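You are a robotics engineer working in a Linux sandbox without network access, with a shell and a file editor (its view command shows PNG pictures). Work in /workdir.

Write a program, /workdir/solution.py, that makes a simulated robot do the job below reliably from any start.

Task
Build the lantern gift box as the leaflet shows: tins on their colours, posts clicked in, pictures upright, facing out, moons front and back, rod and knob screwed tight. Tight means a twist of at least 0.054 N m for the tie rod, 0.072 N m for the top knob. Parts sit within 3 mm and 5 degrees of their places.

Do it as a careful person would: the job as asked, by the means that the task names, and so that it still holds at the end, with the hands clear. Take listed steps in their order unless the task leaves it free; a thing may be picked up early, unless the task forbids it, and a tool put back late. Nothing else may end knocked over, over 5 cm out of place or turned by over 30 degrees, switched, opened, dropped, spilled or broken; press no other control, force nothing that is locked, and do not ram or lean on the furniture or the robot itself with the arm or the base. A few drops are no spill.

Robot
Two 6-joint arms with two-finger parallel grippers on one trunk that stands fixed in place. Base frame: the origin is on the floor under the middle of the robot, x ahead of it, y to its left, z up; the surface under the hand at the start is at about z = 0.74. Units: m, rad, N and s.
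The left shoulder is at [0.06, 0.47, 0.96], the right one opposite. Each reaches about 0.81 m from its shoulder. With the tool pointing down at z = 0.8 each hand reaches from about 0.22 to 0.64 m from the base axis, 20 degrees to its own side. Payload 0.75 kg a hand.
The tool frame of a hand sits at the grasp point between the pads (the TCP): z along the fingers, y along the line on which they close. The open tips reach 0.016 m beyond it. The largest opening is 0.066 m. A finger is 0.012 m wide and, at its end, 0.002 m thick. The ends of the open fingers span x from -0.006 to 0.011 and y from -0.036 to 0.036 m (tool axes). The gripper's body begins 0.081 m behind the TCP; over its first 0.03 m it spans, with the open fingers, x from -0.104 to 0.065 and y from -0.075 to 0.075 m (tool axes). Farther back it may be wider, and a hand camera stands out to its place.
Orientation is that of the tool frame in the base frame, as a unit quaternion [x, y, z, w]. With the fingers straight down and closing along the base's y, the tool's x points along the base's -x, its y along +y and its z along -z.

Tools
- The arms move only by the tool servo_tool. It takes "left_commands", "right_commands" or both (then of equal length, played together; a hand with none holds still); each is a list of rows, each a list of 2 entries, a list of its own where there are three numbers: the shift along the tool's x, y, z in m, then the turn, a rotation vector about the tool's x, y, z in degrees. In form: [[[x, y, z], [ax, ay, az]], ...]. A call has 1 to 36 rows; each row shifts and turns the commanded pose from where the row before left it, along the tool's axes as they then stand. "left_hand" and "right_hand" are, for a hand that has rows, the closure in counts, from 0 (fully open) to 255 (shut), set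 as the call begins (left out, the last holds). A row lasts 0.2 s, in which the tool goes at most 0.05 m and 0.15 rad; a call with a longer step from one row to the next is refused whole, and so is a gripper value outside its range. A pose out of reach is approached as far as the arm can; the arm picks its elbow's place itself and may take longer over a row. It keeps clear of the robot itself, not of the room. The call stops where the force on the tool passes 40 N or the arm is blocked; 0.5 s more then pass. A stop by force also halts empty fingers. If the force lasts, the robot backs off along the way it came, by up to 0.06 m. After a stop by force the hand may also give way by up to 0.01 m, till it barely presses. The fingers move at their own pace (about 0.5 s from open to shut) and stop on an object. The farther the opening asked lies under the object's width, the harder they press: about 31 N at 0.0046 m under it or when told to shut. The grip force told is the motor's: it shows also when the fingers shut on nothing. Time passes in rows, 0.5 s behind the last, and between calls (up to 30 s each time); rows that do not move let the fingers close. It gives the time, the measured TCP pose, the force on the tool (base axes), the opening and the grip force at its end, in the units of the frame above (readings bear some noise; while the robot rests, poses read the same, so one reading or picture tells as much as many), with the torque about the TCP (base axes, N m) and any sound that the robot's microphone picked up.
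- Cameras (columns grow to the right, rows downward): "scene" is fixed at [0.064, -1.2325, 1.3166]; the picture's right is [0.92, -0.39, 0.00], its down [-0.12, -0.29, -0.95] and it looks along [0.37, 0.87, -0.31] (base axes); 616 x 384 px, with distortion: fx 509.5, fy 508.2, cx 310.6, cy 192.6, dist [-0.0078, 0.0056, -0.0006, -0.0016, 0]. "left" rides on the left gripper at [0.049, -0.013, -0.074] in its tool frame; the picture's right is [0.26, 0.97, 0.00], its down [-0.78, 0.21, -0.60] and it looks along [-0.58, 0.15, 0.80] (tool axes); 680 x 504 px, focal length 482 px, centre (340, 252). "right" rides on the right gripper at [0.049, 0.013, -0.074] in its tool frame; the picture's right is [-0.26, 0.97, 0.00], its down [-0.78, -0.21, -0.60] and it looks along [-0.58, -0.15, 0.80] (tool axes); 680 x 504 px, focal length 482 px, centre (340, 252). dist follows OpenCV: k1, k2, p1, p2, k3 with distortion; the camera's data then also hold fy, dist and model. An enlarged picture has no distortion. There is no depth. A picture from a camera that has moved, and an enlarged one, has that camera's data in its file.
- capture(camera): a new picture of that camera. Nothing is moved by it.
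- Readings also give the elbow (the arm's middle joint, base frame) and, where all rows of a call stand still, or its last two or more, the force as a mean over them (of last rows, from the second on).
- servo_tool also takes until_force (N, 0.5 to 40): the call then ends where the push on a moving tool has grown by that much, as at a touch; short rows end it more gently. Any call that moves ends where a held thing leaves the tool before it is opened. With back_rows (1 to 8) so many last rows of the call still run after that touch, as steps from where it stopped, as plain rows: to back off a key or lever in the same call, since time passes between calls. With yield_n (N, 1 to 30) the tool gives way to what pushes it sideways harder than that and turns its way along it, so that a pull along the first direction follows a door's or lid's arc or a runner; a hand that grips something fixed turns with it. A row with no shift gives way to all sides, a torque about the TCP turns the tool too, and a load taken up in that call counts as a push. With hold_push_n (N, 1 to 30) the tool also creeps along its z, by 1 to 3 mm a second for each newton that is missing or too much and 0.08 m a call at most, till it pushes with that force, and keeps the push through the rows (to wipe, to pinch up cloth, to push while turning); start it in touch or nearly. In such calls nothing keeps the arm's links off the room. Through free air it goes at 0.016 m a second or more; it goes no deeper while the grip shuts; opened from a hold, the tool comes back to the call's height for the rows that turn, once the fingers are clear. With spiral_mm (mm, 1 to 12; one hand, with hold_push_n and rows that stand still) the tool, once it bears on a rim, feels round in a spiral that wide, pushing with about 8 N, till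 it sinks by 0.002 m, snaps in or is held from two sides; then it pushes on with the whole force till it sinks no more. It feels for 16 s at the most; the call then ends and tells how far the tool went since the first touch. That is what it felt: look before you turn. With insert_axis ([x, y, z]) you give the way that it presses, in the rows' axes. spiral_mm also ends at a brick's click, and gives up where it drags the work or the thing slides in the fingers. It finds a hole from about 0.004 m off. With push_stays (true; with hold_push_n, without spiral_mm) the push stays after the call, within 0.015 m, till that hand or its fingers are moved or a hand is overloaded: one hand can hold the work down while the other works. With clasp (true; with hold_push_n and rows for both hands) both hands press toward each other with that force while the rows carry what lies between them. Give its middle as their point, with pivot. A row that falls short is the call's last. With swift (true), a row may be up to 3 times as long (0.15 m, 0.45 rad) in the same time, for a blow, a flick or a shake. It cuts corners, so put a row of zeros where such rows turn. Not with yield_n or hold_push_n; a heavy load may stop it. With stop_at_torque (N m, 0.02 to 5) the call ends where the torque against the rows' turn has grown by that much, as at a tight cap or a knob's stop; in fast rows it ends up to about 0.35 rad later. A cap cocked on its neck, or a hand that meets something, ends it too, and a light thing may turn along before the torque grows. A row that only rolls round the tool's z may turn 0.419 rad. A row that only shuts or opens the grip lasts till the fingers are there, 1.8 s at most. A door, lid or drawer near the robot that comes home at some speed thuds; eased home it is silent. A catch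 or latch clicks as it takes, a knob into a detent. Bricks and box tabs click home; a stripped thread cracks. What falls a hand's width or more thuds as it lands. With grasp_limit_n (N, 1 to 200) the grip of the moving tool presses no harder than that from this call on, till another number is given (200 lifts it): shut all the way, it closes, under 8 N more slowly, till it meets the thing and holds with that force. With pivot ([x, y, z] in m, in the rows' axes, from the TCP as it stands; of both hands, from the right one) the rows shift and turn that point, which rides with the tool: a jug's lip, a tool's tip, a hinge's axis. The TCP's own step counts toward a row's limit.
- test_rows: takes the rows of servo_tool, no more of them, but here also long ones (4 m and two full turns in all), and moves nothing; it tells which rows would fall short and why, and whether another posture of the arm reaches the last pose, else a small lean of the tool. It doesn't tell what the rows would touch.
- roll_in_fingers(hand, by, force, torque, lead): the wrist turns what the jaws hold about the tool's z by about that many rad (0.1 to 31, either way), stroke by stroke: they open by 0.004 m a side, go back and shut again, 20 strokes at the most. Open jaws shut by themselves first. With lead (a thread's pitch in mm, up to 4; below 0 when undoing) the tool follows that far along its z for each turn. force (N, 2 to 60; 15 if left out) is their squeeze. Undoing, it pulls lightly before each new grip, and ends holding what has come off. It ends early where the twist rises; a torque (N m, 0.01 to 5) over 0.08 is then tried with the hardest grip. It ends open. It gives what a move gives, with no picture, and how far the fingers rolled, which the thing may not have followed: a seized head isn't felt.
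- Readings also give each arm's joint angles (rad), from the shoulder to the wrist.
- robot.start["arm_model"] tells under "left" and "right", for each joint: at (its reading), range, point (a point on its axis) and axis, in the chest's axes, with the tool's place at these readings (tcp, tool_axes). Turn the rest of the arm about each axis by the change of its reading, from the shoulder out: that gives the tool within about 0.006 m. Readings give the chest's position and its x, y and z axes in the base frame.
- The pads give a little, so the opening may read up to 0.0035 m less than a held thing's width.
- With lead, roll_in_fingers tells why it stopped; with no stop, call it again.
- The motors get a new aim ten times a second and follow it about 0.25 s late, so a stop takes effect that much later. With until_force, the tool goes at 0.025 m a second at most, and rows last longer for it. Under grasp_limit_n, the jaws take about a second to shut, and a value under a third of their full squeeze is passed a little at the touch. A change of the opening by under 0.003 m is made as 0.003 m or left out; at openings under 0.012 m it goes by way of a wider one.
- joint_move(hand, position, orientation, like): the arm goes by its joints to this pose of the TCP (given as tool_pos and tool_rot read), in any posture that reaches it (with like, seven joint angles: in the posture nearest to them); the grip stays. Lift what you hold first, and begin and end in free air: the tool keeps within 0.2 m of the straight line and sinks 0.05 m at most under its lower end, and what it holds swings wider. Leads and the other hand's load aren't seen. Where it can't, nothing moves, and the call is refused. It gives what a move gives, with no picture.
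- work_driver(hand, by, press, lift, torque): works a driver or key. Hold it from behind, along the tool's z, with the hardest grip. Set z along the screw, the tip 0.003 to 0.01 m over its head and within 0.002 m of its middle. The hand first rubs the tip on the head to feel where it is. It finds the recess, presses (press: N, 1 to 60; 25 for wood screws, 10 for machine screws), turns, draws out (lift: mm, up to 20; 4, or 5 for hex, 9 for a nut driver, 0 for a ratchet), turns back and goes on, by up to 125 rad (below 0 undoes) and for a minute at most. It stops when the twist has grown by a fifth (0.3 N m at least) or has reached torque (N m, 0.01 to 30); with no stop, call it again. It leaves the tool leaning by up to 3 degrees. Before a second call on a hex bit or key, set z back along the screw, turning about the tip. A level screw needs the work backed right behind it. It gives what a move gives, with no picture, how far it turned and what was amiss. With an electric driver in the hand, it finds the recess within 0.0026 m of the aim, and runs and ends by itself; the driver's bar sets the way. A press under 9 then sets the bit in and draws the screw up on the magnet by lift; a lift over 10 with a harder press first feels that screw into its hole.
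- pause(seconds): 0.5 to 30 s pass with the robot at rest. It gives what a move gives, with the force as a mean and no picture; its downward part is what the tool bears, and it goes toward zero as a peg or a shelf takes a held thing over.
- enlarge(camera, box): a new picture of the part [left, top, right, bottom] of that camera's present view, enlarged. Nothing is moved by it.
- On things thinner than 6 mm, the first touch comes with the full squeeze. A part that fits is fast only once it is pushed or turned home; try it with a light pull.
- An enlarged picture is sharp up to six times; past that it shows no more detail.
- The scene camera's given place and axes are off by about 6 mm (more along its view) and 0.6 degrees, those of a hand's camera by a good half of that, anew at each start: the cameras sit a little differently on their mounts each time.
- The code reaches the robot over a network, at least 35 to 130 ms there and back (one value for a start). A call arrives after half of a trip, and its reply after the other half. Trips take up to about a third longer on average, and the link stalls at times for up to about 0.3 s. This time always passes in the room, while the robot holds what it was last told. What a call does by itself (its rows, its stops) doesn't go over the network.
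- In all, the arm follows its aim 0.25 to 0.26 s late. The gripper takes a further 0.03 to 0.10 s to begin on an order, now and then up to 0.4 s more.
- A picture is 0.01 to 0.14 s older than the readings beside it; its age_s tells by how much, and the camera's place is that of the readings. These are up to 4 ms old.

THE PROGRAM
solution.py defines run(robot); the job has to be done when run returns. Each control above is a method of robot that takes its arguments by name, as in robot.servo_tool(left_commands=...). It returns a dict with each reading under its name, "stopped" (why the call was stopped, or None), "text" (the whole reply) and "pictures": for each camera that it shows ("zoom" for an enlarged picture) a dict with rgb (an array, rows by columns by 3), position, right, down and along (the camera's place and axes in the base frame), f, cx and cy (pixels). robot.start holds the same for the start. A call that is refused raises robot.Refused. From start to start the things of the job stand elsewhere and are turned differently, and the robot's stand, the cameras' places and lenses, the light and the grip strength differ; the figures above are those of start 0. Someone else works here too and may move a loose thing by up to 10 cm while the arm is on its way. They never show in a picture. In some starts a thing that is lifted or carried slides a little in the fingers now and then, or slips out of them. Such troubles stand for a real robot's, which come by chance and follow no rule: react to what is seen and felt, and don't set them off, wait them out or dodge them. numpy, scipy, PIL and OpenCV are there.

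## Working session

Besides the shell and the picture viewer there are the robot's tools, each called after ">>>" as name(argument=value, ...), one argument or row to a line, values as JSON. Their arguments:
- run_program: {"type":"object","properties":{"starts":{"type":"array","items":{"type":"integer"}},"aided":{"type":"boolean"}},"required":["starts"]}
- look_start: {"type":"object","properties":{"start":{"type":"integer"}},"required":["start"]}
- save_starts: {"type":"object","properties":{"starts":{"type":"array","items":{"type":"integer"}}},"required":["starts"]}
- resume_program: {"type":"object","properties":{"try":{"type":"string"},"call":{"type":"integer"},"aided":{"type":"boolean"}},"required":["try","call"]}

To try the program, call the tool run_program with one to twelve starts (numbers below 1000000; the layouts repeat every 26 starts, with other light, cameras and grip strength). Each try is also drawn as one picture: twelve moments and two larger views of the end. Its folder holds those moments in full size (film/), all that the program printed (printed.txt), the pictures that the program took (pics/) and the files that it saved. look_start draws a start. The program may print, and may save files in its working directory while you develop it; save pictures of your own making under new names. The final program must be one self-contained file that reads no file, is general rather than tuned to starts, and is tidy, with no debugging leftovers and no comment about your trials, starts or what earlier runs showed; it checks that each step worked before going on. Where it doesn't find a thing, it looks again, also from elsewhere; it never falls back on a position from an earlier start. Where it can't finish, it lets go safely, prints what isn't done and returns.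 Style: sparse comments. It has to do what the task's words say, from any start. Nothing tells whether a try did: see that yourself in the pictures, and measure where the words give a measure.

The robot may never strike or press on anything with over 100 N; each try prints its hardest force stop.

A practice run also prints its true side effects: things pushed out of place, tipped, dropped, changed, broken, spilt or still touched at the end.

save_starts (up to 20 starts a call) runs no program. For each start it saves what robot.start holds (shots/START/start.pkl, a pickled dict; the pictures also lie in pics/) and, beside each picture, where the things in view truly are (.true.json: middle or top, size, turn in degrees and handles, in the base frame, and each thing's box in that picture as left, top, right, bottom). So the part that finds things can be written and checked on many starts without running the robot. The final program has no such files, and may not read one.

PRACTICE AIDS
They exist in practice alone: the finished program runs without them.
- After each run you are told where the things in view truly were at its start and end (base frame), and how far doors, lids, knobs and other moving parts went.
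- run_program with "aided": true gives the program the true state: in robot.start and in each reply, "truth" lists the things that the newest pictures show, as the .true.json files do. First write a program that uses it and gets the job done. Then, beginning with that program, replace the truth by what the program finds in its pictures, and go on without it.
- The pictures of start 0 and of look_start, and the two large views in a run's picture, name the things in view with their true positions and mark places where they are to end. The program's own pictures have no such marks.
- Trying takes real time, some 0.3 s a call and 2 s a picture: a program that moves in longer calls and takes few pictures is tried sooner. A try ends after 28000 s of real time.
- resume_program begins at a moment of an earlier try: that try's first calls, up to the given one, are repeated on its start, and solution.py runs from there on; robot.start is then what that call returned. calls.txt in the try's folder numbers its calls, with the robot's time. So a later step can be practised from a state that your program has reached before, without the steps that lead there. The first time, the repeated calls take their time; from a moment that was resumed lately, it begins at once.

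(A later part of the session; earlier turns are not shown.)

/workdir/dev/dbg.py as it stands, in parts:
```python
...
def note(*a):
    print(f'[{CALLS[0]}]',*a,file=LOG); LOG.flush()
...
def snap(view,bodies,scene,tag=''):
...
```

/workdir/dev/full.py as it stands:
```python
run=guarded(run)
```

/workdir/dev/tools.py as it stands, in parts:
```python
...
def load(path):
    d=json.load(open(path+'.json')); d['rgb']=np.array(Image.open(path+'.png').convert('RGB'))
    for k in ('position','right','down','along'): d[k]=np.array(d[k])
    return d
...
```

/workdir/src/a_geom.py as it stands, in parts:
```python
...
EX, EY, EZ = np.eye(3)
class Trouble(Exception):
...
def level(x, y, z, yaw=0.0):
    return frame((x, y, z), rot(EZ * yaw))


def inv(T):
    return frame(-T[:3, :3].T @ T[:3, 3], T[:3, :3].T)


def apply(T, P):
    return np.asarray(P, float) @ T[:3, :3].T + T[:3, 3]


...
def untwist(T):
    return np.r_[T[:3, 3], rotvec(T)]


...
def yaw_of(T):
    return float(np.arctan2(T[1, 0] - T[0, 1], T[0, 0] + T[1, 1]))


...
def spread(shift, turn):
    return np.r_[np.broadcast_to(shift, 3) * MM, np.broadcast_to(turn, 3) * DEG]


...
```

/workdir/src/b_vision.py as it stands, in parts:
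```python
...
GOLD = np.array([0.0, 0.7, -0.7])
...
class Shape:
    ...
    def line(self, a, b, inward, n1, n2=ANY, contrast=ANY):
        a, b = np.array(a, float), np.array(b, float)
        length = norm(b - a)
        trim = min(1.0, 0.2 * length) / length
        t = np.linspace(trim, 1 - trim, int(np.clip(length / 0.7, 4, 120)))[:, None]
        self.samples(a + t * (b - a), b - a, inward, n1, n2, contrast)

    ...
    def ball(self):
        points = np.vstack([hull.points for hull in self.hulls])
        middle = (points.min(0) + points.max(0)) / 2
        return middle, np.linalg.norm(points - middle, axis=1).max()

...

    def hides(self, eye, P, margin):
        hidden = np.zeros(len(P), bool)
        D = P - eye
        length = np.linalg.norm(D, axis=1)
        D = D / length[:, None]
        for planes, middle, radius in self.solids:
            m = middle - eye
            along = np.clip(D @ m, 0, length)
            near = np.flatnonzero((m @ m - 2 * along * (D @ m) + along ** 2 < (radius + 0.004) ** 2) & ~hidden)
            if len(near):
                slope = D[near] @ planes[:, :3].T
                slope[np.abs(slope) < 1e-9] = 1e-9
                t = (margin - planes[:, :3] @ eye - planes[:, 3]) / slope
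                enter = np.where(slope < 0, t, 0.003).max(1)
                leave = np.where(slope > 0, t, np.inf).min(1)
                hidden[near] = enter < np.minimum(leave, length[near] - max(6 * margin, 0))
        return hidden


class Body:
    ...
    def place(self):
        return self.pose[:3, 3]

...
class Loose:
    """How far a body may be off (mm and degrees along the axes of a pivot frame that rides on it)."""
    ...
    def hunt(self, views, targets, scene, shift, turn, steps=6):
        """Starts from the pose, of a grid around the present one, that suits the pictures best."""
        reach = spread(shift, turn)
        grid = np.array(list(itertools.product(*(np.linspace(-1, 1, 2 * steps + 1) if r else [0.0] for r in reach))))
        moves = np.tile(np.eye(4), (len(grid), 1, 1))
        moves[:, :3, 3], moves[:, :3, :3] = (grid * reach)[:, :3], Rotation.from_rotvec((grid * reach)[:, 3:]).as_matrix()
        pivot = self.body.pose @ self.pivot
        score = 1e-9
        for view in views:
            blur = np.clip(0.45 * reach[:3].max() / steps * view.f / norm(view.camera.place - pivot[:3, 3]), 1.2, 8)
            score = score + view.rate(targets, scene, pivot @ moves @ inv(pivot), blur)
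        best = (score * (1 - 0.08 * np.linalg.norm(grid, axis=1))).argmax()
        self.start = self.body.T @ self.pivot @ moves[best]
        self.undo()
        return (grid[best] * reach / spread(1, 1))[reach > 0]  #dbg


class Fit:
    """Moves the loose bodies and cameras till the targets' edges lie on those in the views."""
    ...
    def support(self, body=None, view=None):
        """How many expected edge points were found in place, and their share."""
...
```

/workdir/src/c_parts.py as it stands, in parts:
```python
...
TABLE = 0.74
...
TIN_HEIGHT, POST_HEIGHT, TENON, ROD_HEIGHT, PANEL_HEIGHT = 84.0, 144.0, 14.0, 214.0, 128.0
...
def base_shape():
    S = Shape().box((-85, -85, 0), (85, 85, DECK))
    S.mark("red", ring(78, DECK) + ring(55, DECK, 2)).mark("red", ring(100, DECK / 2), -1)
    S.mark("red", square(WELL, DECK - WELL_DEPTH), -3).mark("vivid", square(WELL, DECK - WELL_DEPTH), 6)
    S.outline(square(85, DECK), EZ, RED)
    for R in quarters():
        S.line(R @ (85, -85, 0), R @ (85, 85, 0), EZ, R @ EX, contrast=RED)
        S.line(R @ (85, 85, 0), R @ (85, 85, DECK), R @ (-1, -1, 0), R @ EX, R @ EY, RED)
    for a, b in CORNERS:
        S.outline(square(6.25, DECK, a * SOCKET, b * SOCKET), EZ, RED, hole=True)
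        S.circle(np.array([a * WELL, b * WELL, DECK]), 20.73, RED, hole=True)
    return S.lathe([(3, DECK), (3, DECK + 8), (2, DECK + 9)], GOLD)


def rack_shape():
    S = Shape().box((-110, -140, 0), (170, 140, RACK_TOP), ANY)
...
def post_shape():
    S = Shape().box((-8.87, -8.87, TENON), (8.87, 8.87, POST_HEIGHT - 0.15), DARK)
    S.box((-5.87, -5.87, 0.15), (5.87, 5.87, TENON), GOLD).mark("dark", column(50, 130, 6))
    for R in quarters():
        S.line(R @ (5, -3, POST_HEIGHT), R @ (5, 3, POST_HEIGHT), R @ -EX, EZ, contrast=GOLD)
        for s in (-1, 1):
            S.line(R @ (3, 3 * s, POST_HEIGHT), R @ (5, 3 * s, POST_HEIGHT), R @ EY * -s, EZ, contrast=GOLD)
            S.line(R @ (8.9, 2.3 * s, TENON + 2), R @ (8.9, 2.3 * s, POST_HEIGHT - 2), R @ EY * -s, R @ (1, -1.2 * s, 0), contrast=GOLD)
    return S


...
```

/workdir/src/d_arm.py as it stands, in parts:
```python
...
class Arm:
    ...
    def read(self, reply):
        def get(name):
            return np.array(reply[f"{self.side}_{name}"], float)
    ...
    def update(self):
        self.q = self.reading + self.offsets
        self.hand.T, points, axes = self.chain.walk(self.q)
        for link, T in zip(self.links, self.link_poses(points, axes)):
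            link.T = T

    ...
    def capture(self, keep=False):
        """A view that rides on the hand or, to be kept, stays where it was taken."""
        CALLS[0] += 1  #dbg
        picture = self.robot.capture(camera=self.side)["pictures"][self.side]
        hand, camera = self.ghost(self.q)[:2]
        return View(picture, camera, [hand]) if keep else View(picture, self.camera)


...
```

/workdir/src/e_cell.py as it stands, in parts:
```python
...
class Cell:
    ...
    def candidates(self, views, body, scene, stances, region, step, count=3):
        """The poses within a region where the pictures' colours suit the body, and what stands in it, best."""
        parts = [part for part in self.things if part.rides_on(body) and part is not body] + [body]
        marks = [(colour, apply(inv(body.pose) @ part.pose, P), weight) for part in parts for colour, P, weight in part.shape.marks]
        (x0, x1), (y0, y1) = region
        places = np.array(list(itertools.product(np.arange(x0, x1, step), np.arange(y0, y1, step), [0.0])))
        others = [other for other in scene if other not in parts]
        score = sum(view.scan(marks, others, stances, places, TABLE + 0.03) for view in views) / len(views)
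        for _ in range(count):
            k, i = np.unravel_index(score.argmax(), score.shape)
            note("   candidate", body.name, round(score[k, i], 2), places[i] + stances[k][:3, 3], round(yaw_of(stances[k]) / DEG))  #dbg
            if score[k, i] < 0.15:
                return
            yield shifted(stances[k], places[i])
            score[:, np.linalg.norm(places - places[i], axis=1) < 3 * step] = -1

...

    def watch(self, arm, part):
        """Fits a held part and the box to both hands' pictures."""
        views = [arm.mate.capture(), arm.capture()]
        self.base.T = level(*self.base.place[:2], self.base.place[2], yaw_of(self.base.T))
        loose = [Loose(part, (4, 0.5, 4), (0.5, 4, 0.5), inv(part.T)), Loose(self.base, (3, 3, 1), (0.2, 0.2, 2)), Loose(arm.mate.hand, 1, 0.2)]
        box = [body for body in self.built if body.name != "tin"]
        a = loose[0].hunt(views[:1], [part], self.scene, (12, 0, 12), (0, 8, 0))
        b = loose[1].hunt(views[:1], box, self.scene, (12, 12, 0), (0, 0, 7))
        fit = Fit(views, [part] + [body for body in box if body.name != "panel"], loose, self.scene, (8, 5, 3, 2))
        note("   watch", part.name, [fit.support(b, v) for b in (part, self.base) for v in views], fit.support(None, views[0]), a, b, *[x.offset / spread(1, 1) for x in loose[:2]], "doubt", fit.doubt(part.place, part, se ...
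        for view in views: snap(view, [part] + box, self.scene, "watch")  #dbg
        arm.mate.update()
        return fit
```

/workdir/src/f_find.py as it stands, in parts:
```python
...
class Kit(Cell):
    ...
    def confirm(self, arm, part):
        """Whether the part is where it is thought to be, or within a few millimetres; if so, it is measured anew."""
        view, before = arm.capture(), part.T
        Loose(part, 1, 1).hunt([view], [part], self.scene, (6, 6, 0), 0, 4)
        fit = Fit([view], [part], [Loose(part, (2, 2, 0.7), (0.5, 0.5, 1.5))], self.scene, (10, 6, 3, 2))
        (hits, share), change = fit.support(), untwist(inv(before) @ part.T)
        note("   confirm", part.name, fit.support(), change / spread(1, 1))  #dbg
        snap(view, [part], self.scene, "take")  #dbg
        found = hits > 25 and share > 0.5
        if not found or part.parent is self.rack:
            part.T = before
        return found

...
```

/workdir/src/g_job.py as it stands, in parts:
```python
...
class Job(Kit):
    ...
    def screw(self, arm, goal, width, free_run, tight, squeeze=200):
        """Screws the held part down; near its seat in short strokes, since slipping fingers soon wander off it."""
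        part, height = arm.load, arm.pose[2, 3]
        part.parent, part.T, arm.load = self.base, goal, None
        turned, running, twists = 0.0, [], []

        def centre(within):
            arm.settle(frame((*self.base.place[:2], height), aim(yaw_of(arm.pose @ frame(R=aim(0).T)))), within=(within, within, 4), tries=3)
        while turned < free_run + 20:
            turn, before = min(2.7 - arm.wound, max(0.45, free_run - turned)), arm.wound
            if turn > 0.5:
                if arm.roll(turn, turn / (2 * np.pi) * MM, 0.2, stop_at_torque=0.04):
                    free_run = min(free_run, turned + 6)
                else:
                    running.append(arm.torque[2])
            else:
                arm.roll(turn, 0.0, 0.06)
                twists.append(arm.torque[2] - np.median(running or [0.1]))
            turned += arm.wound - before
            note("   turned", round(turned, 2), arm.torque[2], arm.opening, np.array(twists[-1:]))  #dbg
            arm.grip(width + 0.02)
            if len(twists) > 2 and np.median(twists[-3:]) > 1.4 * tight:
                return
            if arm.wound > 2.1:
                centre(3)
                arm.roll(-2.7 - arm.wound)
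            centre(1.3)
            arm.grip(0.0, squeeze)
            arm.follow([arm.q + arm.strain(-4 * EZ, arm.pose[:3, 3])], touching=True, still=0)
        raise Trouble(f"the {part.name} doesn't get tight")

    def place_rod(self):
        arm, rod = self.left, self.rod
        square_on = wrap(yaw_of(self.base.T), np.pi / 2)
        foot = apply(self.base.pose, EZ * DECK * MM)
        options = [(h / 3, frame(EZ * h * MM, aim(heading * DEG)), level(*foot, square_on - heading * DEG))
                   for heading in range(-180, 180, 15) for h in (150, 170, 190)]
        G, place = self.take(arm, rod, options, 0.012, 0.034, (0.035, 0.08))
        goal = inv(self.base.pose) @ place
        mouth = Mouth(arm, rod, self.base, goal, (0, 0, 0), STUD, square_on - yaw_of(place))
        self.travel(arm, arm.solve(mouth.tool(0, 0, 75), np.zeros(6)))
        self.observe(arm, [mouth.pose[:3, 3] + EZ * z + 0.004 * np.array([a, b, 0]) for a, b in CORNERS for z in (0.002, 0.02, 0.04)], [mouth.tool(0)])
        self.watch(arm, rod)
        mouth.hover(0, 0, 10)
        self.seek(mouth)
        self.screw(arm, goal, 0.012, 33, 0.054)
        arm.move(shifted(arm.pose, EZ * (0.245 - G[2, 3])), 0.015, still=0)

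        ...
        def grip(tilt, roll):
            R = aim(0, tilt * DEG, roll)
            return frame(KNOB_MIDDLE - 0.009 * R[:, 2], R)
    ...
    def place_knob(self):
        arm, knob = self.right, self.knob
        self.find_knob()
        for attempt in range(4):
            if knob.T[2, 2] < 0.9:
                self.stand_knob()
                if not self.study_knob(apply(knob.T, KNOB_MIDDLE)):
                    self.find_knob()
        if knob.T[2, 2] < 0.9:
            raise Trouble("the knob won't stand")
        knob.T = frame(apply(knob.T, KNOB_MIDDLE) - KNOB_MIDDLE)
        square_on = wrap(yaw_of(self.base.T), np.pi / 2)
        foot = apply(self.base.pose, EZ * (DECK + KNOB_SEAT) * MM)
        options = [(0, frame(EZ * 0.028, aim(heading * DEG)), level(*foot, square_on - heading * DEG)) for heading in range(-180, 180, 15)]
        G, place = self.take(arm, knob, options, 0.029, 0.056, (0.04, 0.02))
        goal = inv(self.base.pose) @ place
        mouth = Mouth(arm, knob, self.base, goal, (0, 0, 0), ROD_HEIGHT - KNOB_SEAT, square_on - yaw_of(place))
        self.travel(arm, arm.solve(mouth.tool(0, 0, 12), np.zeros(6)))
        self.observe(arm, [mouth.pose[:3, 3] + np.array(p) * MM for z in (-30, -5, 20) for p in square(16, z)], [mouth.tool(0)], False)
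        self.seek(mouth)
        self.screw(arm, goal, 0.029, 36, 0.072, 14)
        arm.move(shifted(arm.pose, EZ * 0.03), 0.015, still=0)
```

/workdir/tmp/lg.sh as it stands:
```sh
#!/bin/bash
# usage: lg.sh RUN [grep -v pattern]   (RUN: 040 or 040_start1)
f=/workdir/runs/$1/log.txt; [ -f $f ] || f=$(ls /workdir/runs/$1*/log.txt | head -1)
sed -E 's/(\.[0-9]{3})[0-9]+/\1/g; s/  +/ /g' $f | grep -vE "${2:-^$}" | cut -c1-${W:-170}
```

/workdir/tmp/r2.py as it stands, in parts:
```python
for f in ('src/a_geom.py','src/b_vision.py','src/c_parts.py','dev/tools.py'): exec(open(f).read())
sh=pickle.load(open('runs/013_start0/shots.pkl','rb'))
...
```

View /workdir/tmp/m.png

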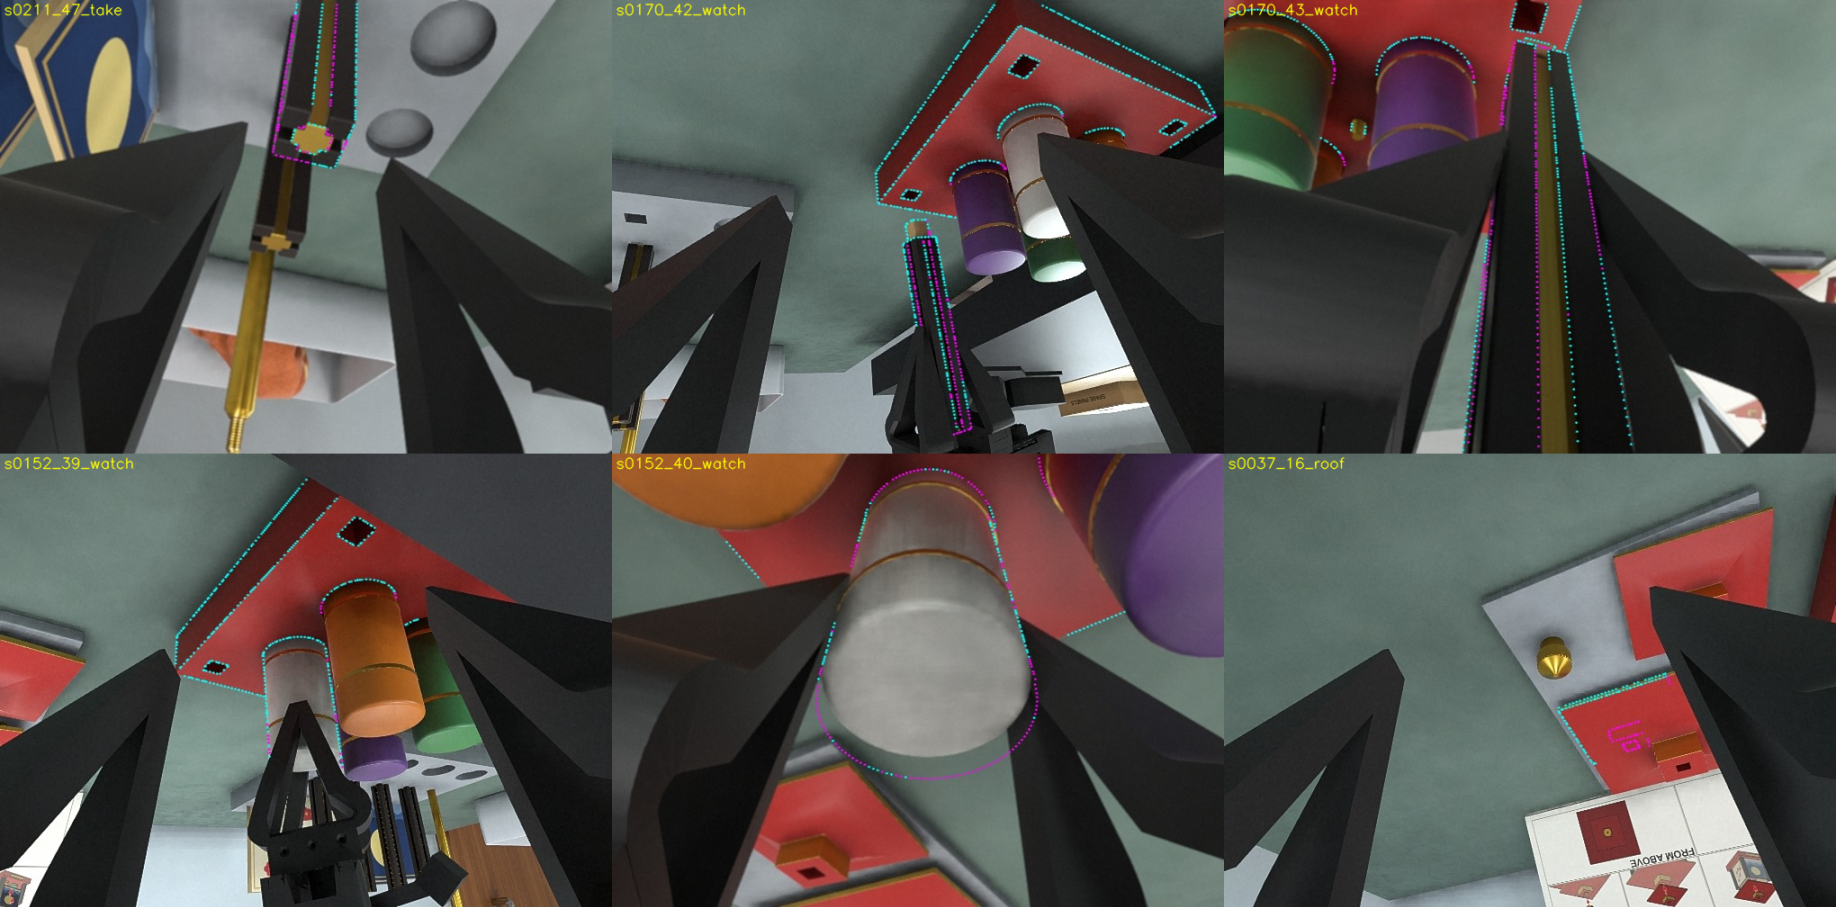

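```bash
cd /workdir; ls shots/0 shots/0/pics; python - <<'E'
import json,glob
for s in range(26):
    T={}
    for f in glob.glob(f'shots/{s}/pics/*.true.json'):
        d=json.load(open(f)); d=d if isinstance(d,list) else d.get('things',d)
        for t in d: T[(t['name'],tuple(t['centre']))]=t
    post=[t for t in T.values() if t['name']=='corner post'][0]
    print(s,post['yaw'],[(t['name'][0],t['centre'][0],t['centre'][1],t['yaw']) for t in sorted(T.values(),key=lambda t:t['centre']) if 'panel' in t['name']],sorted({t['name'] for t in T.values()}-{'corner post','moon panel','blossom panel','tea tin','tie rod','large roof','small roof','lantern base'}))
E
```

```text
shots/0:
pics
start.pkl

shots/0/pics:
000_left.json
000_left.png
000_left.true.json
000_right.json
000_right.png
000_right.true.json
000_scene.json
000_scene.png
000_scene.true.json
0 -90.0 [('b', 0.602, 0.18, -90.0), ('m', 0.602, 0.316, -90.0), ('b', 0.665, 0.18, -90.0), ('m', 0.665, 0.316, -90.0)] []
1 -88.0 [('m', 0.613, 0.327, -88.0), ('b', 0.619, 0.192, -88.0), ('m', 0.676, 0.33, -88.0), ('b', 0.681, 0.194, -88.0)] []
2 -85.0 [('m', 0.609, 0.345, -85.0), ('b', 0.622, 0.209, -85.0), ('m', 0.672, 0.351, -85.0), ('b', 0.684, 0.215, -85.0)] []
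3 -90.0 [('b', 0.607, 0.176, -90.0), ('m', 0.608, 0.312, -90.0), ('b', 0.67, 0.176, -90.0), ('m', 0.67, 0.312, -90.0)] []
4 -87.0 [('m', 0.594, 0.33, -87.0), ('b', 0.602, 0.195, -87.0), ('m', 0.657, 0.334, -87.0), ('b', 0.665, 0.198, -87.0)] []
5 -89.0 [('m', 0.597, 0.319, -89.0), ('b', 0.599, 0.183, -89.0), ('m', 0.659, 0.32, -89.0), ('b', 0.661, 0.184, -89.0)] []
6 -87.0 [('m', 0.612, 0.224, -87.0), ('b', 0.618, 0.089, -87.0), ('m', 0.675, 0.227, -87.0), ('b', 0.681, 0.091, -87.0)] []
7 -87.0 [('m', 0.601, 0.225, -87.0), ('b', 0.607, 0.089, -87.0), ('m', 0.663, 0.228, -87.0), ('b', 0.67, 0.092, -87.0)] []
8 -92.0 [('b', 0.602, 0.183, -92.0), ('m', 0.608, 0.319, -92.0), ('b', 0.665, 0.18, -92.0), ('m', 0.67, 0.316, -92.0)] []
9 -92.0 [('b', 0.595, 0.173, -92.0), ('m', 0.599, 0.309, -92.0), ('b', 0.658, 0.171, -92.0), ('m', 0.662, 0.307, -92.0)] []
10 -90.0 [('b', 0.61, 0.192, -90.0), ('m', 0.61, 0.328, -90.0), ('b', 0.673, 0.192, -90.0), ('m', 0.673, 0.328, -90.0)] []
11 -90.0 [('b', 0.61, 0.092, -90.0), ('m', 0.61, 0.228, -90.0), ('b', 0.673, 0.092, -90.0), ('m', 0.673, 0.228, -90.0)] []
12 -87.0 [('m', 0.619, 0.232, -87.0), ('b', 0.625, 0.097, -87.0), ('m', 0.681, 0.235, -87.0), ('b', 0.687, 0.099, -87.0)] []
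13 -84.0 [('m', 0.612, 0.234, -84.0), ('b', 0.625, 0.099, -84.0), ('m', 0.674, 0.24, -84.0), ('b', 0.688, 0.105, -84.0)] []
14 -94.0 [('b', 0.622, 0.083, -94.0), ('m', 0.631, 0.219, -94.0), ('b', 0.685, 0.079, -94.0), ('m', 0.694, 0.215, -94.0)] []
15 -90.0 [('m', 0.62, 0.273, -90.0), ('b', 0.621, 0.137, -90.0), ('m', 0.683, 0.273, -90.0), ('b', 0.684, 0.137, -90.0)] []
16 -90.0 [('b', 0.61, 0.142, -90.0), ('m', 0.61, 0.278, -90.0), ('b', 0.673, 0.142, -90.0), ('m', 0.673, 0.278, -90.0)] []
17 -92.0 [('b', 0.599, 0.182, -92.0), ('m', 0.605, 0.318, -92.0), ('b', 0.662, 0.179, -92.0), ('m', 0.667, 0.315, -92.0)] []
18 -89.0 [('m', 0.611, 0.33, -89.0), ('b', 0.615, 0.194, -89.0), ('m', 0.674, 0.332, -89.0), ('b', 0.677, 0.196, -89.0)] []
19 -93.0 [('b', 0.604, 0.18, -93.0), ('m', 0.612, 0.316, -93.0), ('b', 0.666, 0.176, -93.0), ('m', 0.675, 0.312, -93.0)] []
20 -90.0 [('b', 0.61, 0.142, -90.0), ('m', 0.61, 0.278, -90.0), ('b', 0.673, 0.142, -90.0), ('m', 0.673, 0.278, -90.0)] []
21 -93.0 [('b', 0.595, 0.185, -93.0), ('m', 0.603, 0.32, -93.0), ('b', 0.658, 0.181, -93.0), ('m', 0.666, 0.317, -93.0)] []
22 -90.0 [('b', 0.627, 0.129, -90.0), ('m', 0.628, 0.265, -90.0), ('b', 0.69, 0.129, -90.0), ('m', 0.69, 0.265, -90.0)] []
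23 -90.0 [('b', 0.61, 0.092, -90.0), ('m', 0.61, 0.228, -90.0), ('b', 0.673, 0.092, -90.0), ('m', 0.673, 0.228, -90.0)] []
24 -84.0 [('m', 0.601, 0.326, -84.0), ('b', 0.615, 0.191, -84.0), ('m', 0.664, 0.333, -84.0), ('b', 0.677, 0.197, -84.0)] []
25 -89.0 [('m', 0.61, 0.23, -89.0), ('b', 0.611, 0.094, -89.0), ('m', 0.672, 0.231, -89.0), ('b', 0.674, 0.095, -89.0)] []
```

```bash
cd /workdir; ls runs/043_start27/pics | tail -8; python - <<'E'
import cv2,glob
f=sorted(glob.glob('runs/043_start27/pics/*.png'))[-1]
a=cv2.imread(f); b=cv2.imread('runs/043_start27/s0211_47_take.jpg')
c=lambda i:cv2.resize(i[90:300,260:420],None,fx=4,fy=4,interpolation=cv2.INTER_CUBIC)
cv2.imwrite('tmp/m.png',cv2.hconcat([c(a),c(b)]))
E
```

```text
216_left.json
216_left.png
228_right.json
228_right.png
229_left.json
229_left.png
246_left.json
246_left.png
```

View /workdir/tmp/m.png

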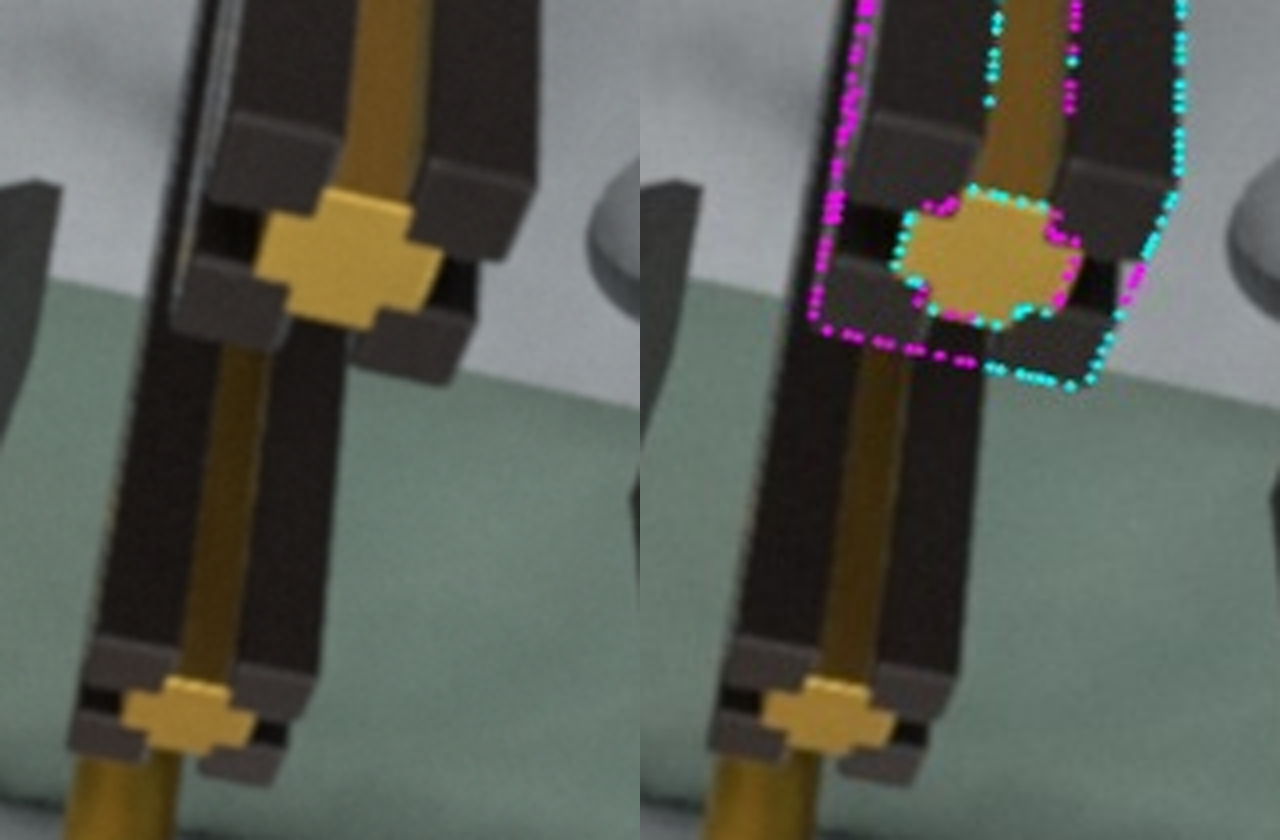

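```bash
cd /workdir; python - <<'E'
p='src/c_parts.py'; s=open(p).read()
a=s.index("        S.line(R @ (5, -3, POST_HEIGHT)"); b=s.index("    return S\n\n\ndef rod_shape")
s=s[:a]+'''        S.line(R @ (5.25, -2.4, POST_HEIGHT), R @ (5.25, 2.4, POST_HEIGHT), R @ -EX, EZ, contrast=GOLD)
        for s in (-1, 1):
            S.line(R @ (2.4, 2.4 * s, POST_HEIGHT), R @ (5.25, 2.4 * s, POST_HEIGHT), R @ EY * -s, EZ, contrast=GOLD)
            S.line(R @ (8.9, 2.35 * s, TENON + 2), R @ (8.9, 2.35 * s, POST_HEIGHT - 2), R @ EY * -s, R @ (0.06, s, 0), R @ (-1, s, 0), GOLD)
'''+s[b:]
open(p,'w').write(s)

p='src/b_vision.py'; s=open(p).read()
s=s.replace('''    def hides(self, eye, P, margin):''','''    def distances(self, P):
        return np.min([(P @ planes[:, :3].T + planes[:, 3]).max(1) for planes, _, _ in self.solids], 0)

    def hides(self, eye, P, margin):''')
s=s.replace('''        return (grid[best] * reach / spread(1, 1))[reach > 0]  #dbg''','''        return np.abs(grid[best]).max() * steps''')
s=s.replace('''        """Starts from the pose, of a grid around the present one, that suits the pictures best."""''','''        """Starts from the pose, of a grid around the present one, that suits the pictures best; tells how many steps away."""''')
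open(p,'w').write(s)

p='src/e_cell.py'; s=open(p).read()
s=s.replace('''        for _ in range(count):
            k, i = np.unravel''','''        for other in others:
            if other in self.things:
                score[:, other.shape.distances(apply(inv(other.pose), places + EZ * (TABLE + 0.02))) < 0.4 * body.shape.ball[1]] = -1
        for _ in range(count):
            k, i = np.unravel''')
a=s.index("    def watch(self, arm, part):")
s=s[:a]+'''    def watch(self, arm, part):
        """Fits a held part and the box to both hands' pictures, also on the guess that either has slid."""
        views, fits = [arm.mate.capture(), arm.capture()], []
        self.base.T = level(*self.base.place[:2], self.base.place[2], yaw_of(self.base.T))
        bodies = [part, self.base, arm.mate.hand]
        box, before = [body for body in self.built if body.name != "tin"], [body.T for body in bodies]
        for hunts in ((0, 0), (1, 0), (0, 1), (1, 1)):
            for body, T in zip(bodies, before):
                body.T = T
            loose = [Loose(part, (4, 0.5, 4), (0.5, 4, 0.5), inv(part.T)), Loose(self.base, (3, 3, 1), (0.2, 0.2, 2)), Loose(arm.mate.hand, 1, 0.2)]
            if hunts[0] and not loose[0].hunt(views, [part], self.scene, (12, 0, 12), (0, 8, 0)):
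                continue
            if hunts[1] and not loose[1].hunt(views[:1], box, self.scene, (12, 12, 0), (0, 0, 7)):
                continue
            fit = Fit(views, [part] + [body for body in box if body.name != "panel"], loose, self.scene, (8, 5, 3, 2))
            fits.append((fit.support(part)[1] + fit.support(self.base)[1] - 0.03 * sum(hunts), [body.T for body in bodies], fit, hunts))
        _, poses, fit, hunts = max(fits, key=lambda fit: fit[0])
        for body, T in zip(bodies, poses):
            body.T = T
        note("   watch", part.name, [fit.support(b, v) for b in (part, self.base) for v in views], hunts, [round(f[0], 2) for f in fits], untwist(before[0] @ inv(part.T)) / spread(1, 1), untwist(inv(before[1]) @ self.base.T) / spread(1, 1))  #dbg
        for view in views: snap(view, [part] + box, self.scene, "watch")  #dbg
        arm.mate.update()
        return fit
'''
open(p,'w').write(s)

p='src/g_job.py'; s=open(p).read()
s=s.replace('''            if len(twists) > 2 and np.median(twists[-3:]) > 1.4 * tight:
                return''','''            if len(twists) > 3 and np.mean(twists[-4:]) > 0.8 * tight and sorted(twists)[-2] > 1.3 * tight:
                return''')
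s=s.replace('''        raise Trouble(f"the {part.name} doesn't get tight")''','''        arm.grip(width + 0.02)
        if np.mean(twists[-12:]) < 0.7 * tight:
            raise Trouble(f"the {part.name} doesn't get tight")''')
s=s.replace("while turned < free_run + 20:","while turned < free_run + 14:")
s=s.replace("self.screw(arm, goal, 0.012, 33, 0.054)","self.screw(arm, goal, 0.012, 35, 0.054)").replace("0.029, 36, 0.072","0.029, 39, 0.072")
open(p,'w').write(s)

p='src/f_find.py'; s=open(p).read()
s=s.replace("found = hits > 25 and share > 0.5","found = hits > 25 and share > (0.35 if part.parent is self.rack else 0.5)")
open(p,'w').write(s)
E
python build.py dev/aided.py dev/full.py; sed -n '/def screw/,/def place_rod/p' src/g_job.py
```

```text
    def screw(self, arm, goal, width, free_run, tight, squeeze=200):
        """Screws the held part down; near its seat in short strokes, since slipping fingers soon wander off it."""
        part, height = arm.load, arm.pose[2, 3]
        part.parent, part.T, arm.load = self.base, goal, None
        turned, running, twists = 0.0, [], []

        def centre(within):
            arm.settle(frame((*self.base.place[:2], height), aim(yaw_of(arm.pose @ frame(R=aim(0).T)))), within=(within, within, 4), tries=3)
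        while turned < free_run + 14:
            turn, before = min(2.7 - arm.wound, max(0.45, free_run - turned)), arm.wound
            if turn > 0.5:
                if arm.roll(turn, turn / (2 * np.pi) * MM, 0.2, stop_at_torque=0.04):
                    free_run = min(free_run, turned + 6)
                else:
                    running.append(arm.torque[2])
            else:
                arm.roll(turn, 0.0, 0.06)
                twists.append(arm.torque[2] - np.median(running or [0.1]))
            turned += arm.wound - before
            note("   turned", round(turned, 2), arm.torque[2], arm.opening, np.array(twists[-1:]))  #dbg
            arm.grip(width + 0.02)
            if len(twists) > 3 and np.mean(twists[-4:]) > 0.8 * tight and sorted(twists)[-2] > 1.3 * tight:
                return
            if arm.wound > 2.1:
                centre(3)
                arm.roll(-2.7 - arm.wound)
            centre(1.3)
            arm.grip(0.0, squeeze)
            arm.follow([arm.q + arm.strain(-4 * EZ, arm.pose[:3, 3])], touching=True, still=0)
        arm.grip(width + 0.02)
        if np.mean(twists[-12:]) < 0.7 * tight:
            raise Trouble(f"the {part.name} doesn't get tight")

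    def place_rod(self):
```

>>> run_program(
  starts=[29,32,40,49],
)

```text
start 29: the program ran to its end; ended at 216 s after 117 calls; force stops 0; side effects: none; picture: runs/044_start29/film.png
truly, at the start (base frame, m): lantern base middle [0.481, -0.016, 0.76], turned 88.0 degrees; tea tin middle [0.452, 0.211, 0.799], turned -90.0 degrees; tea tin middle [0.453, 0.347, 0.799], turned -90.0 degrees; tea tin middle [0.452, 0.143, 0.799], turned -90.0 degrees; tea tin middle [0.452, 0.279, 0.799], turned -90.0 degrees; moon panel middle [0.608, 0.312, 0.815], turned -90.0 degrees; blossom panel middle [0.607, 0.176, 0.815], turned -90.0 degrees; moon panel middle [0.67, 0.312, 0.815], turned -90.0 degrees; blossom panel middle [0.67, 0.176, 0.815], turned -90.0 degrees; large roof middle [0.63, -0.24, 0.775], turned -89.0 degrees; small roof middle [0.459, -0.203, 0.766], turned -89.0 degrees; corner post middle [0.528, 0.296, 0.825], turned -90.0 degrees; corner post middle [0.527, 0.244, 0.825], turned -90.0 degrees; corner post middle [0.527, 0.192, 0.825], turned -90.0 degrees; corner post middle [0.527, 0.14, 0.825], turned -90.0 degrees; tie rod middle [0.528, 0.348, 0.852], turned -90.0 degrees
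truly, at the end (base frame, m): lantern base middle [0.298, -0.01, 0.76], turned 89.0 degrees; tea tin middle [0.326, -0.04, 0.8], turned -135.0 degrees; tea tin middle [0.327, 0.019, 0.8], turned -135.0 degrees; tea tin middle [0.452, 0.143, 0.799], turned -90.0 degrees; tea tin middle [0.48, 0.054, 0.76], turned 44.0 degrees; moon panel middle [0.608, 0.312, 0.815], turned -90.0 degrees; blossom panel middle [0.607, 0.176, 0.815], turned -90.0 degrees; moon panel middle [0.67, 0.312, 0.815], turned -90.0 degrees; blossom panel middle [0.67, 0.176, 0.815], turned -90.0 degrees; large roof middle [0.63, -0.24, 0.775], turned -89.0 degrees; small roof middle [0.459, -0.203, 0.766], turned -89.0 degrees; corner post middle [0.528, 0.296, 0.825], turned -90.0 degrees; corner post middle [0.527, 0.244, 0.825], turned -90.0 degrees; corner post middle [0.527, 0.192, 0.825], turned -90.0 degrees; corner post middle [0.527, 0.14, 0.825], turned -90.0 degrees; tie rod middle [0.528, 0.348, 0.852], turned -90.0 degrees
<run_path>.Trouble: the left arm met something on its way

start 32: the program ran to its end; ended at 354 s after 200 calls; force stops 0; side effects: lb post2 is still touched; picture: runs/044_start32/film.png
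truly, at the start (base frame, m): lantern base middle [0.529, -0.109, 0.76], turned -172.0 degrees; tea tin middle [0.462, 0.115, 0.799], turned -87.0 degrees; tea tin middle [0.456, 0.251, 0.799], turned -87.0 degrees; tea tin middle [0.465, 0.048, 0.799], turned -87.0 degrees; tea tin middle [0.459, 0.183, 0.799], turned -87.0 degrees; moon panel middle [0.612, 0.224, 0.815], turned -87.0 degrees; blossom panel middle [0.618, 0.089, 0.815], turned -87.0 degrees; moon panel middle [0.675, 0.227, 0.815], turned -87.0 degrees; blossom panel middle [0.681, 0.091, 0.815], turned -87.0 degrees; large roof middle [0.64, -0.345, 0.775], turned -90.0 degrees; small roof middle [0.438, -0.314, 0.766], turned 117.0 degrees; corner post middle [0.533, 0.205, 0.825], turned -87.0 degrees; corner post middle [0.535, 0.153, 0.825], turned -87.0 degrees; corner post middle [0.538, 0.101, 0.825], turned -87.0 degrees; corner post middle [0.54, 0.049, 0.825], turned -87.0 degrees; tie rod middle [0.531, 0.257, 0.852], turned -87.0 degrees
truly, at the end (base frame, m): lantern base middle [0.287, -0.012, 0.76], turned 180.0 degrees; tea tin middle [0.316, 0.016, 0.8], turned -90.0 degrees; tea tin middle [0.258, 0.016, 0.8], turned -133.0 degrees; tea tin middle [0.316, -0.042, 0.8], turned -133.0 degrees; moon panel middle [0.612, 0.225, 0.815], turned -88.0 degrees; blossom panel middle [0.618, 0.089, 0.815], turned -88.0 degrees; moon panel middle [0.675, 0.227, 0.815], turned -88.0 degrees; blossom panel middle [0.681, 0.091, 0.815], turned -88.0 degrees; large roof middle [0.64, -0.345, 0.775], turned -90.0 degrees; small roof middle [0.438, -0.314, 0.766], turned 117.0 degrees; corner post middle [0.533, 0.205, 0.825], turned -88.0 degrees; corner post middle [0.535, 0.153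, 0.825], turned -88.0 degrees; corner post middle [0.537, 0.103, 0.865], turned -87.0 degrees; corner post middle [0.353, 0.053, 0.83], turned -91.0 degrees; tie rod middle [0.531, 0.257, 0.852], turned -88.0 degrees; top knob middle [0.476, -0.486, 0.754], turned -164.0 degrees
<run_path>.Trouble: no free way for the left arm

start 40: the program ran to its end; ended at 899 s after 490 calls; force stops 0; side effects: lb panel1 is still touched; picture: runs/044_start40/film.png
truly, at the start (base frame, m): lantern base middle [0.5, -0.122, 0.76], turned 83.0 degrees; tea tin middle [0.47, 0.128, 0.799], turned -94.0 degrees; tea tin middle [0.479, 0.264, 0.799], turned -94.0 degrees; tea tin middle [0.465, 0.06, 0.799], turned -94.0 degrees; tea tin middle [0.474, 0.196, 0.799], turned -94.0 degrees; moon panel middle [0.631, 0.219, 0.815], turned -94.0 degrees; blossom panel middle [0.622, 0.083, 0.815], turned -94.0 degrees; moon panel middle [0.694, 0.215, 0.815], turned -94.0 degrees; blossom panel middle [0.685, 0.079, 0.815], turned -94.0 degrees; large roof middle [0.623, -0.366, 0.775], turned -95.0 degrees; small roof middle [0.457, -0.31, 0.766], turned -95.0 degrees; corner post middle [0.551, 0.209, 0.825], turned -94.0 degrees; corner post middle [0.547, 0.157, 0.825], turned -94.0 degrees; corner post middle [0.543, 0.105, 0.825], turned -94.0 degrees; corner post middle [0.54, 0.053, 0.825], turned -94.0 degrees; tie rod middle [0.554, 0.26, 0.852], turned -94.0 degrees
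truly, at the end (base frame, m): lantern base middle [0.288, -0.014, 0.76], turned 89.0 degrees; tea tin middle [0.317, -0.044, 0.8], turned -135.0 degrees; tea tin middle [0.318, 0.014, 0.8], turned -136.0 degrees; tea tin middle [0.261, 0.015, 0.8], turned -145.0 degrees; tea tin middle [0.259, -0.043, 0.8], turned -87.0 degrees; moon panel middle [0.354, -0.015, 0.836], turned 89.0 degrees; blossom panel middle [0.29, 0.28, 0.836], turned 0.0 degrees; moon panel middle [0.695, 0.214, 0.815], turned -94.0 degrees; blossom panel middle [0.685, 0.079, 0.815], turned -94.0 degrees; large roof middle [0.623, -0.366, 0.775], turned -95.0 degrees; small roof middle [0.457, -0.31, 0.766], turned -95.0 degrees; corner post middle [0.221, -0.079, 0.83], turned 180.0 degrees; corner post middle [0.353, -0.081, 0.83], turned 179.0 degrees; corner post middle [0.223, 0.053, 0.83], turned 179.0 degrees; corner post middle [0.355, 0.051, 0.83], turned 178.0 degrees; tie rod middle [0.288, -0.014, 0.879], turned -76.0 degrees
<run_path>.Trouble: the left arm can't reach there

start 49: the program ran to its end; ended at 57 s after 28 calls; force stops 0; side effects: none; picture: runs/044_start49/film.png
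truly, at the start (base frame, m): lantern base middle [0.627, -0.128, 0.76], turned 173.0 degrees; tea tin middle [0.455, 0.126, 0.799], turned -90.0 degrees; tea tin middle [0.455, 0.262, 0.799], turned -90.0 degrees; tea tin middle [0.455, 0.058, 0.799], turned -90.0 degrees; tea tin middle [0.455, 0.194, 0.799], turned -90.0 degrees; moon panel middle [0.61, 0.228, 0.815], turned -90.0 degrees; blossom panel middle [0.61, 0.092, 0.815], turned -90.0 degrees; moon panel middle [0.673, 0.228, 0.815], turned -90.0 degrees; blossom panel middle [0.673, 0.092, 0.815], turned -90.0 degrees; large roof middle [0.64, -0.345, 0.775], turned -90.0 degrees; small roof middle [0.47, -0.303, 0.766], turned -90.0 degrees; corner post middle [0.53, 0.212, 0.825], turned -90.0 degrees; corner post middle [0.53, 0.16, 0.825], turned -90.0 degrees; corner post middle [0.53, 0.108, 0.825], turned -90.0 degrees; corner post middle [0.53, 0.056, 0.825], turned -90.0 degrees; tie rod middle [0.53, 0.264, 0.852], turned -90.0 degrees
truly, at the end (base frame, m): lantern base middle [0.627, -0.128, 0.76], turned 173.0 degrees; tea tin middle [0.455, 0.126, 0.799], turned -90.0 degrees; tea tin middle [0.455, 0.262, 0.799], turned -90.0 degrees; tea tin middle [0.455, 0.058, 0.799], turned -90.0 degrees; tea tin middle [0.455, 0.194, 0.799], turned -90.0 degrees; moon panel middle [0.61, 0.228, 0.815], turned -90.0 degrees; blossom panel middle [0.61, 0.092, 0.815], turned -90.0 degrees; moon panel middle [0.673, 0.228, 0.815], turned -90.0 degrees; blossom panel middle [0.673, 0.092, 0.815], turned -90.0 degrees; large roof middle [0.64, -0.345, 0.775], turned -90.0 degrees; small roof middle [0.47, -0.303, 0.766], turned -90.0 degrees; corner post middle [0.53, 0.212, 0.825], turned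 -90.0 degrees; corner post middle [0.53, 0.16, 0.825], turned -90.0 degrees; corner post middle [0.53, 0.108, 0.825], turned -90.0 degrees; corner post middle [0.53, 0.056, 0.825], turned -90.0 degrees; tie rod middle [0.53, 0.264, 0.852], turned -90.0 degrees
<run_path>.Trouble: the left hand finds no place to look from
```

```bash
cd /workdir; for r in 29 32 40 49; do echo "== $r"; W=330 tmp/lg.sh 044_start$r 'push|settle|viewpoint|^ \[|sight|SAVED|\^\^|~~' | tail -26 | grep -v "in run\|try: f\|Lantern(robot)\|in build\|step()"; done
```

```text
== 29
[88] lean toward [-0.68 0.73 0. ]
[92] watch tin [(62, 0.765), (163, 0.823), (309, 0.984), (82, 1.0)] (0, 0) [1.79] [ 0.22 -0.4 0.9 -0.02 0.46 -0.01] [ 0.25 -0.14 -0.08 0.01 -0.1 0. ]
[102] watch tin [(34, 0.809), (126, 0.754), (315, 0.987), (102, 1.0)] (0, 0) [1.76] [-0.23 0. -0.06 0.16 2. -0.01] [-0.24 -0.21 -0.05 0.04 -0.07 -0. ]
[102] seen [ -0.94 0.69 -14.2 0.92 1.28 -0. ]
[105] STEP 4 the purple tin
[105] choose tin (9, 7.0, 68) pick z [ 0.07 -0.04 -1. ] at [ 0. 0. 72.]
[108] confirm tin (102, 0.803) [ 0.33 -0.1 0.91 0.09 -0.04 0. ]
[114] gripped 38.4 [ 0.04 0.04 0.05 -0. 0.01 -0. ]
[115] lean toward [0.03 1. 0. ]
[117] left servo_tool STOP stopped in row 17 (left hand): the held thing left the tool; the commanded pose is now the measured one heard: thud
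[117] CRASH Traceback (most recent call last):
 File "solution.py", line 1604, in place_tin
 mouth = self.lead_in(arm, tin, goal, WELL_DEPTH, [rot(EZ * k * np.pi / 4) @ (20, 0, 0) for k in range(8)], 10, 4)
 File "solution.py", line 1579, in lead_in
 self.travel(arm, arm.solve(mouth.tool(-4.5, 0, 15, 0, lean), np.zeros(6)))
 File "solution.py", line 1078, in travel
 raise Trouble(f"the {arm.side} arm met something on its way")
<run_path>.Trouble: the left arm met something on its way

[117] END real 116
== 32
[171] gripped 17.0 [ 0.01 0.04 -0.02 -0.01 0. -0.11]
[172] lean toward [-0.71 -0.71 0. ]
[176] watch post [(112, 0.625), (76, 0.269), (358, 0.967), (9, 0.281)] (0, 0) [1.32, 1.27, 1.3, 1.25] [-3.18 -0.46 1.8 -0.25 0.55 0.1 ] [ 0.24 1.63 0.52 -0.01 0.13 -0.17]
[184] left servo_tool heard: snap
[184] snapped True 8 [ 0.69 -2.07 -15.67 -0.3 0.32 -0.9 ]
[187] STEP 7 post 2
[187] choose post (66, 7.0, 60) pick z [ 0.01 -0.21 -0.98] at [ 0. 0. 90.]
[190] confirm post (116, 0.729) [ 1.37 -1.11 -0.34 0.02 0.08 -0.94]
[198] gripped 17.3 [ 0.2 -0.04 -0.33 0.04 0.03 -0.02]
[199] lean toward [-0.7 0.71 0. ]
[200] CRASH Traceback (most recent call last):
 File "solution.py", line 1618, in place_post
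 mouth = self.lead_in(arm, post, goal, TENON, square(5.9, 0), 15, 2.4)
 File "solution.py", line 1579, in lead_in
 self.travel(arm, arm.solve(mouth.tool(-4.5, 0, 15, 0, lean), np.zeros(6)))
 File "solution.py", line 1071, in travel
 raise Trouble(f"no free way for the {arm.side} arm")
<run_path>.Trouble: no free way for the left arm

[200] END real 194
== 40
[468] STEP 12 panel 2
[468] side [ 0.29 -0.08 0.77]
[468] choose panel (52, 7.0, 67) pick z [ 0.09 -0.72 -0.69] at [ 0. 40. 119.]
[471] confirm panel (119, 1.0) [-0.44 -4.22 0.06 -0.28 0. -0.22]
[476] gripped 5.899 [-5.72 0.21 -3.33 0.07 -0.44 0.48]
[477] grip 40 45 12
[477] lifted 1.9 [-0.6 -0.7 -3.1]
[478] spot [0.29 0.28 0.74] 90.0
[480] inspect panel 1.9 (74, 0.913) [ 0.29 -0.03 0.37 0.04 -0.59 0.05] [0.97 0.26 1.37 0.1 1.37 0.23]
[490] inspect panel 1.9 (83, 0.976) [-2.46 -0.06 -0.08 0.02 -1.27 0.18] [2.3 0.24 2.38 0.1 1.2 0.19]
[490] CRASH Traceback (most recent call last):
 File "solution.py", line 1816, in place_panel
 self.slot_panel(arm, panel, goal)
 File "solution.py", line 1785, in slot_panel
 self.travel(arm, arm.solve(mouth.tool(-2, 0, 12, 0, tip), np.zeros(6)))
 File "solution.py", line 796, in solve
 raise Trouble(f"the {self.side} arm can't reach there")
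<run_path>.Trouble: the left arm can't reach there

[490] END real 484
== 49
[3] candidate rack 0.77 [0.54 0.17 0.74] 0
[11] mount left [ 1.8 3.3 -1.79 0.2 0.26 0.07] (786, 0.994)
[12] tally ('orange', 'green', 'purple') [[0.0, 0.0, 0.0, 1.0], [0.0, 0.5, 0.0, 0.0], [0.0, 0.0, 1.0, 0.0]] [4. 4. 4. 4.]
[13] tally ['blue'] [[0.0, 1.0, 0.0, 0.99]] [15. 8. 12. 9.]
[16] mount right [ 1.56 1.76 -0.27 0.19 0.2 0.01] (158, 0.957)
[16] candidate base 0.48 [ 0.64 -0.14 0.74] 80
[24] mount right [ 1.53 1.86 -0.28 0.25 0.21 0.01] (793, 0.955)
[25] tally ('orange', 'green', 'purple') [[1.0, 0.0, 0.0, 0.0], [0.0, 0.0, 0.0, 0.84], [0.0, 0.0, 1.0, 0.0]] [4. 4. 4. 4.]
[28] CRASH Traceback (most recent call last):
 File "solution.py", line 1926, in survey
 self.survey_base()
 File "solution.py", line 1311, in survey_base
 self.calibrate(self.left, base, [base], EZ * DECK * MM, [((-70, -55), 0.32, (15, 25)), ((-95, -85), 0.34, (25, 35, 15))], 1)
 File "solution.py", line 1269, in calibrate
 view = self.look(arm, apply(body.T, focus), azimuths, (distance, distance + 0.05), tilts)
 File "solution.py", line 1160, in look
 raise Trouble(f"the {arm.side} hand finds no place to look from")
<run_path>.Trouble: the left hand finds no place to look from

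[28] END real 31
```

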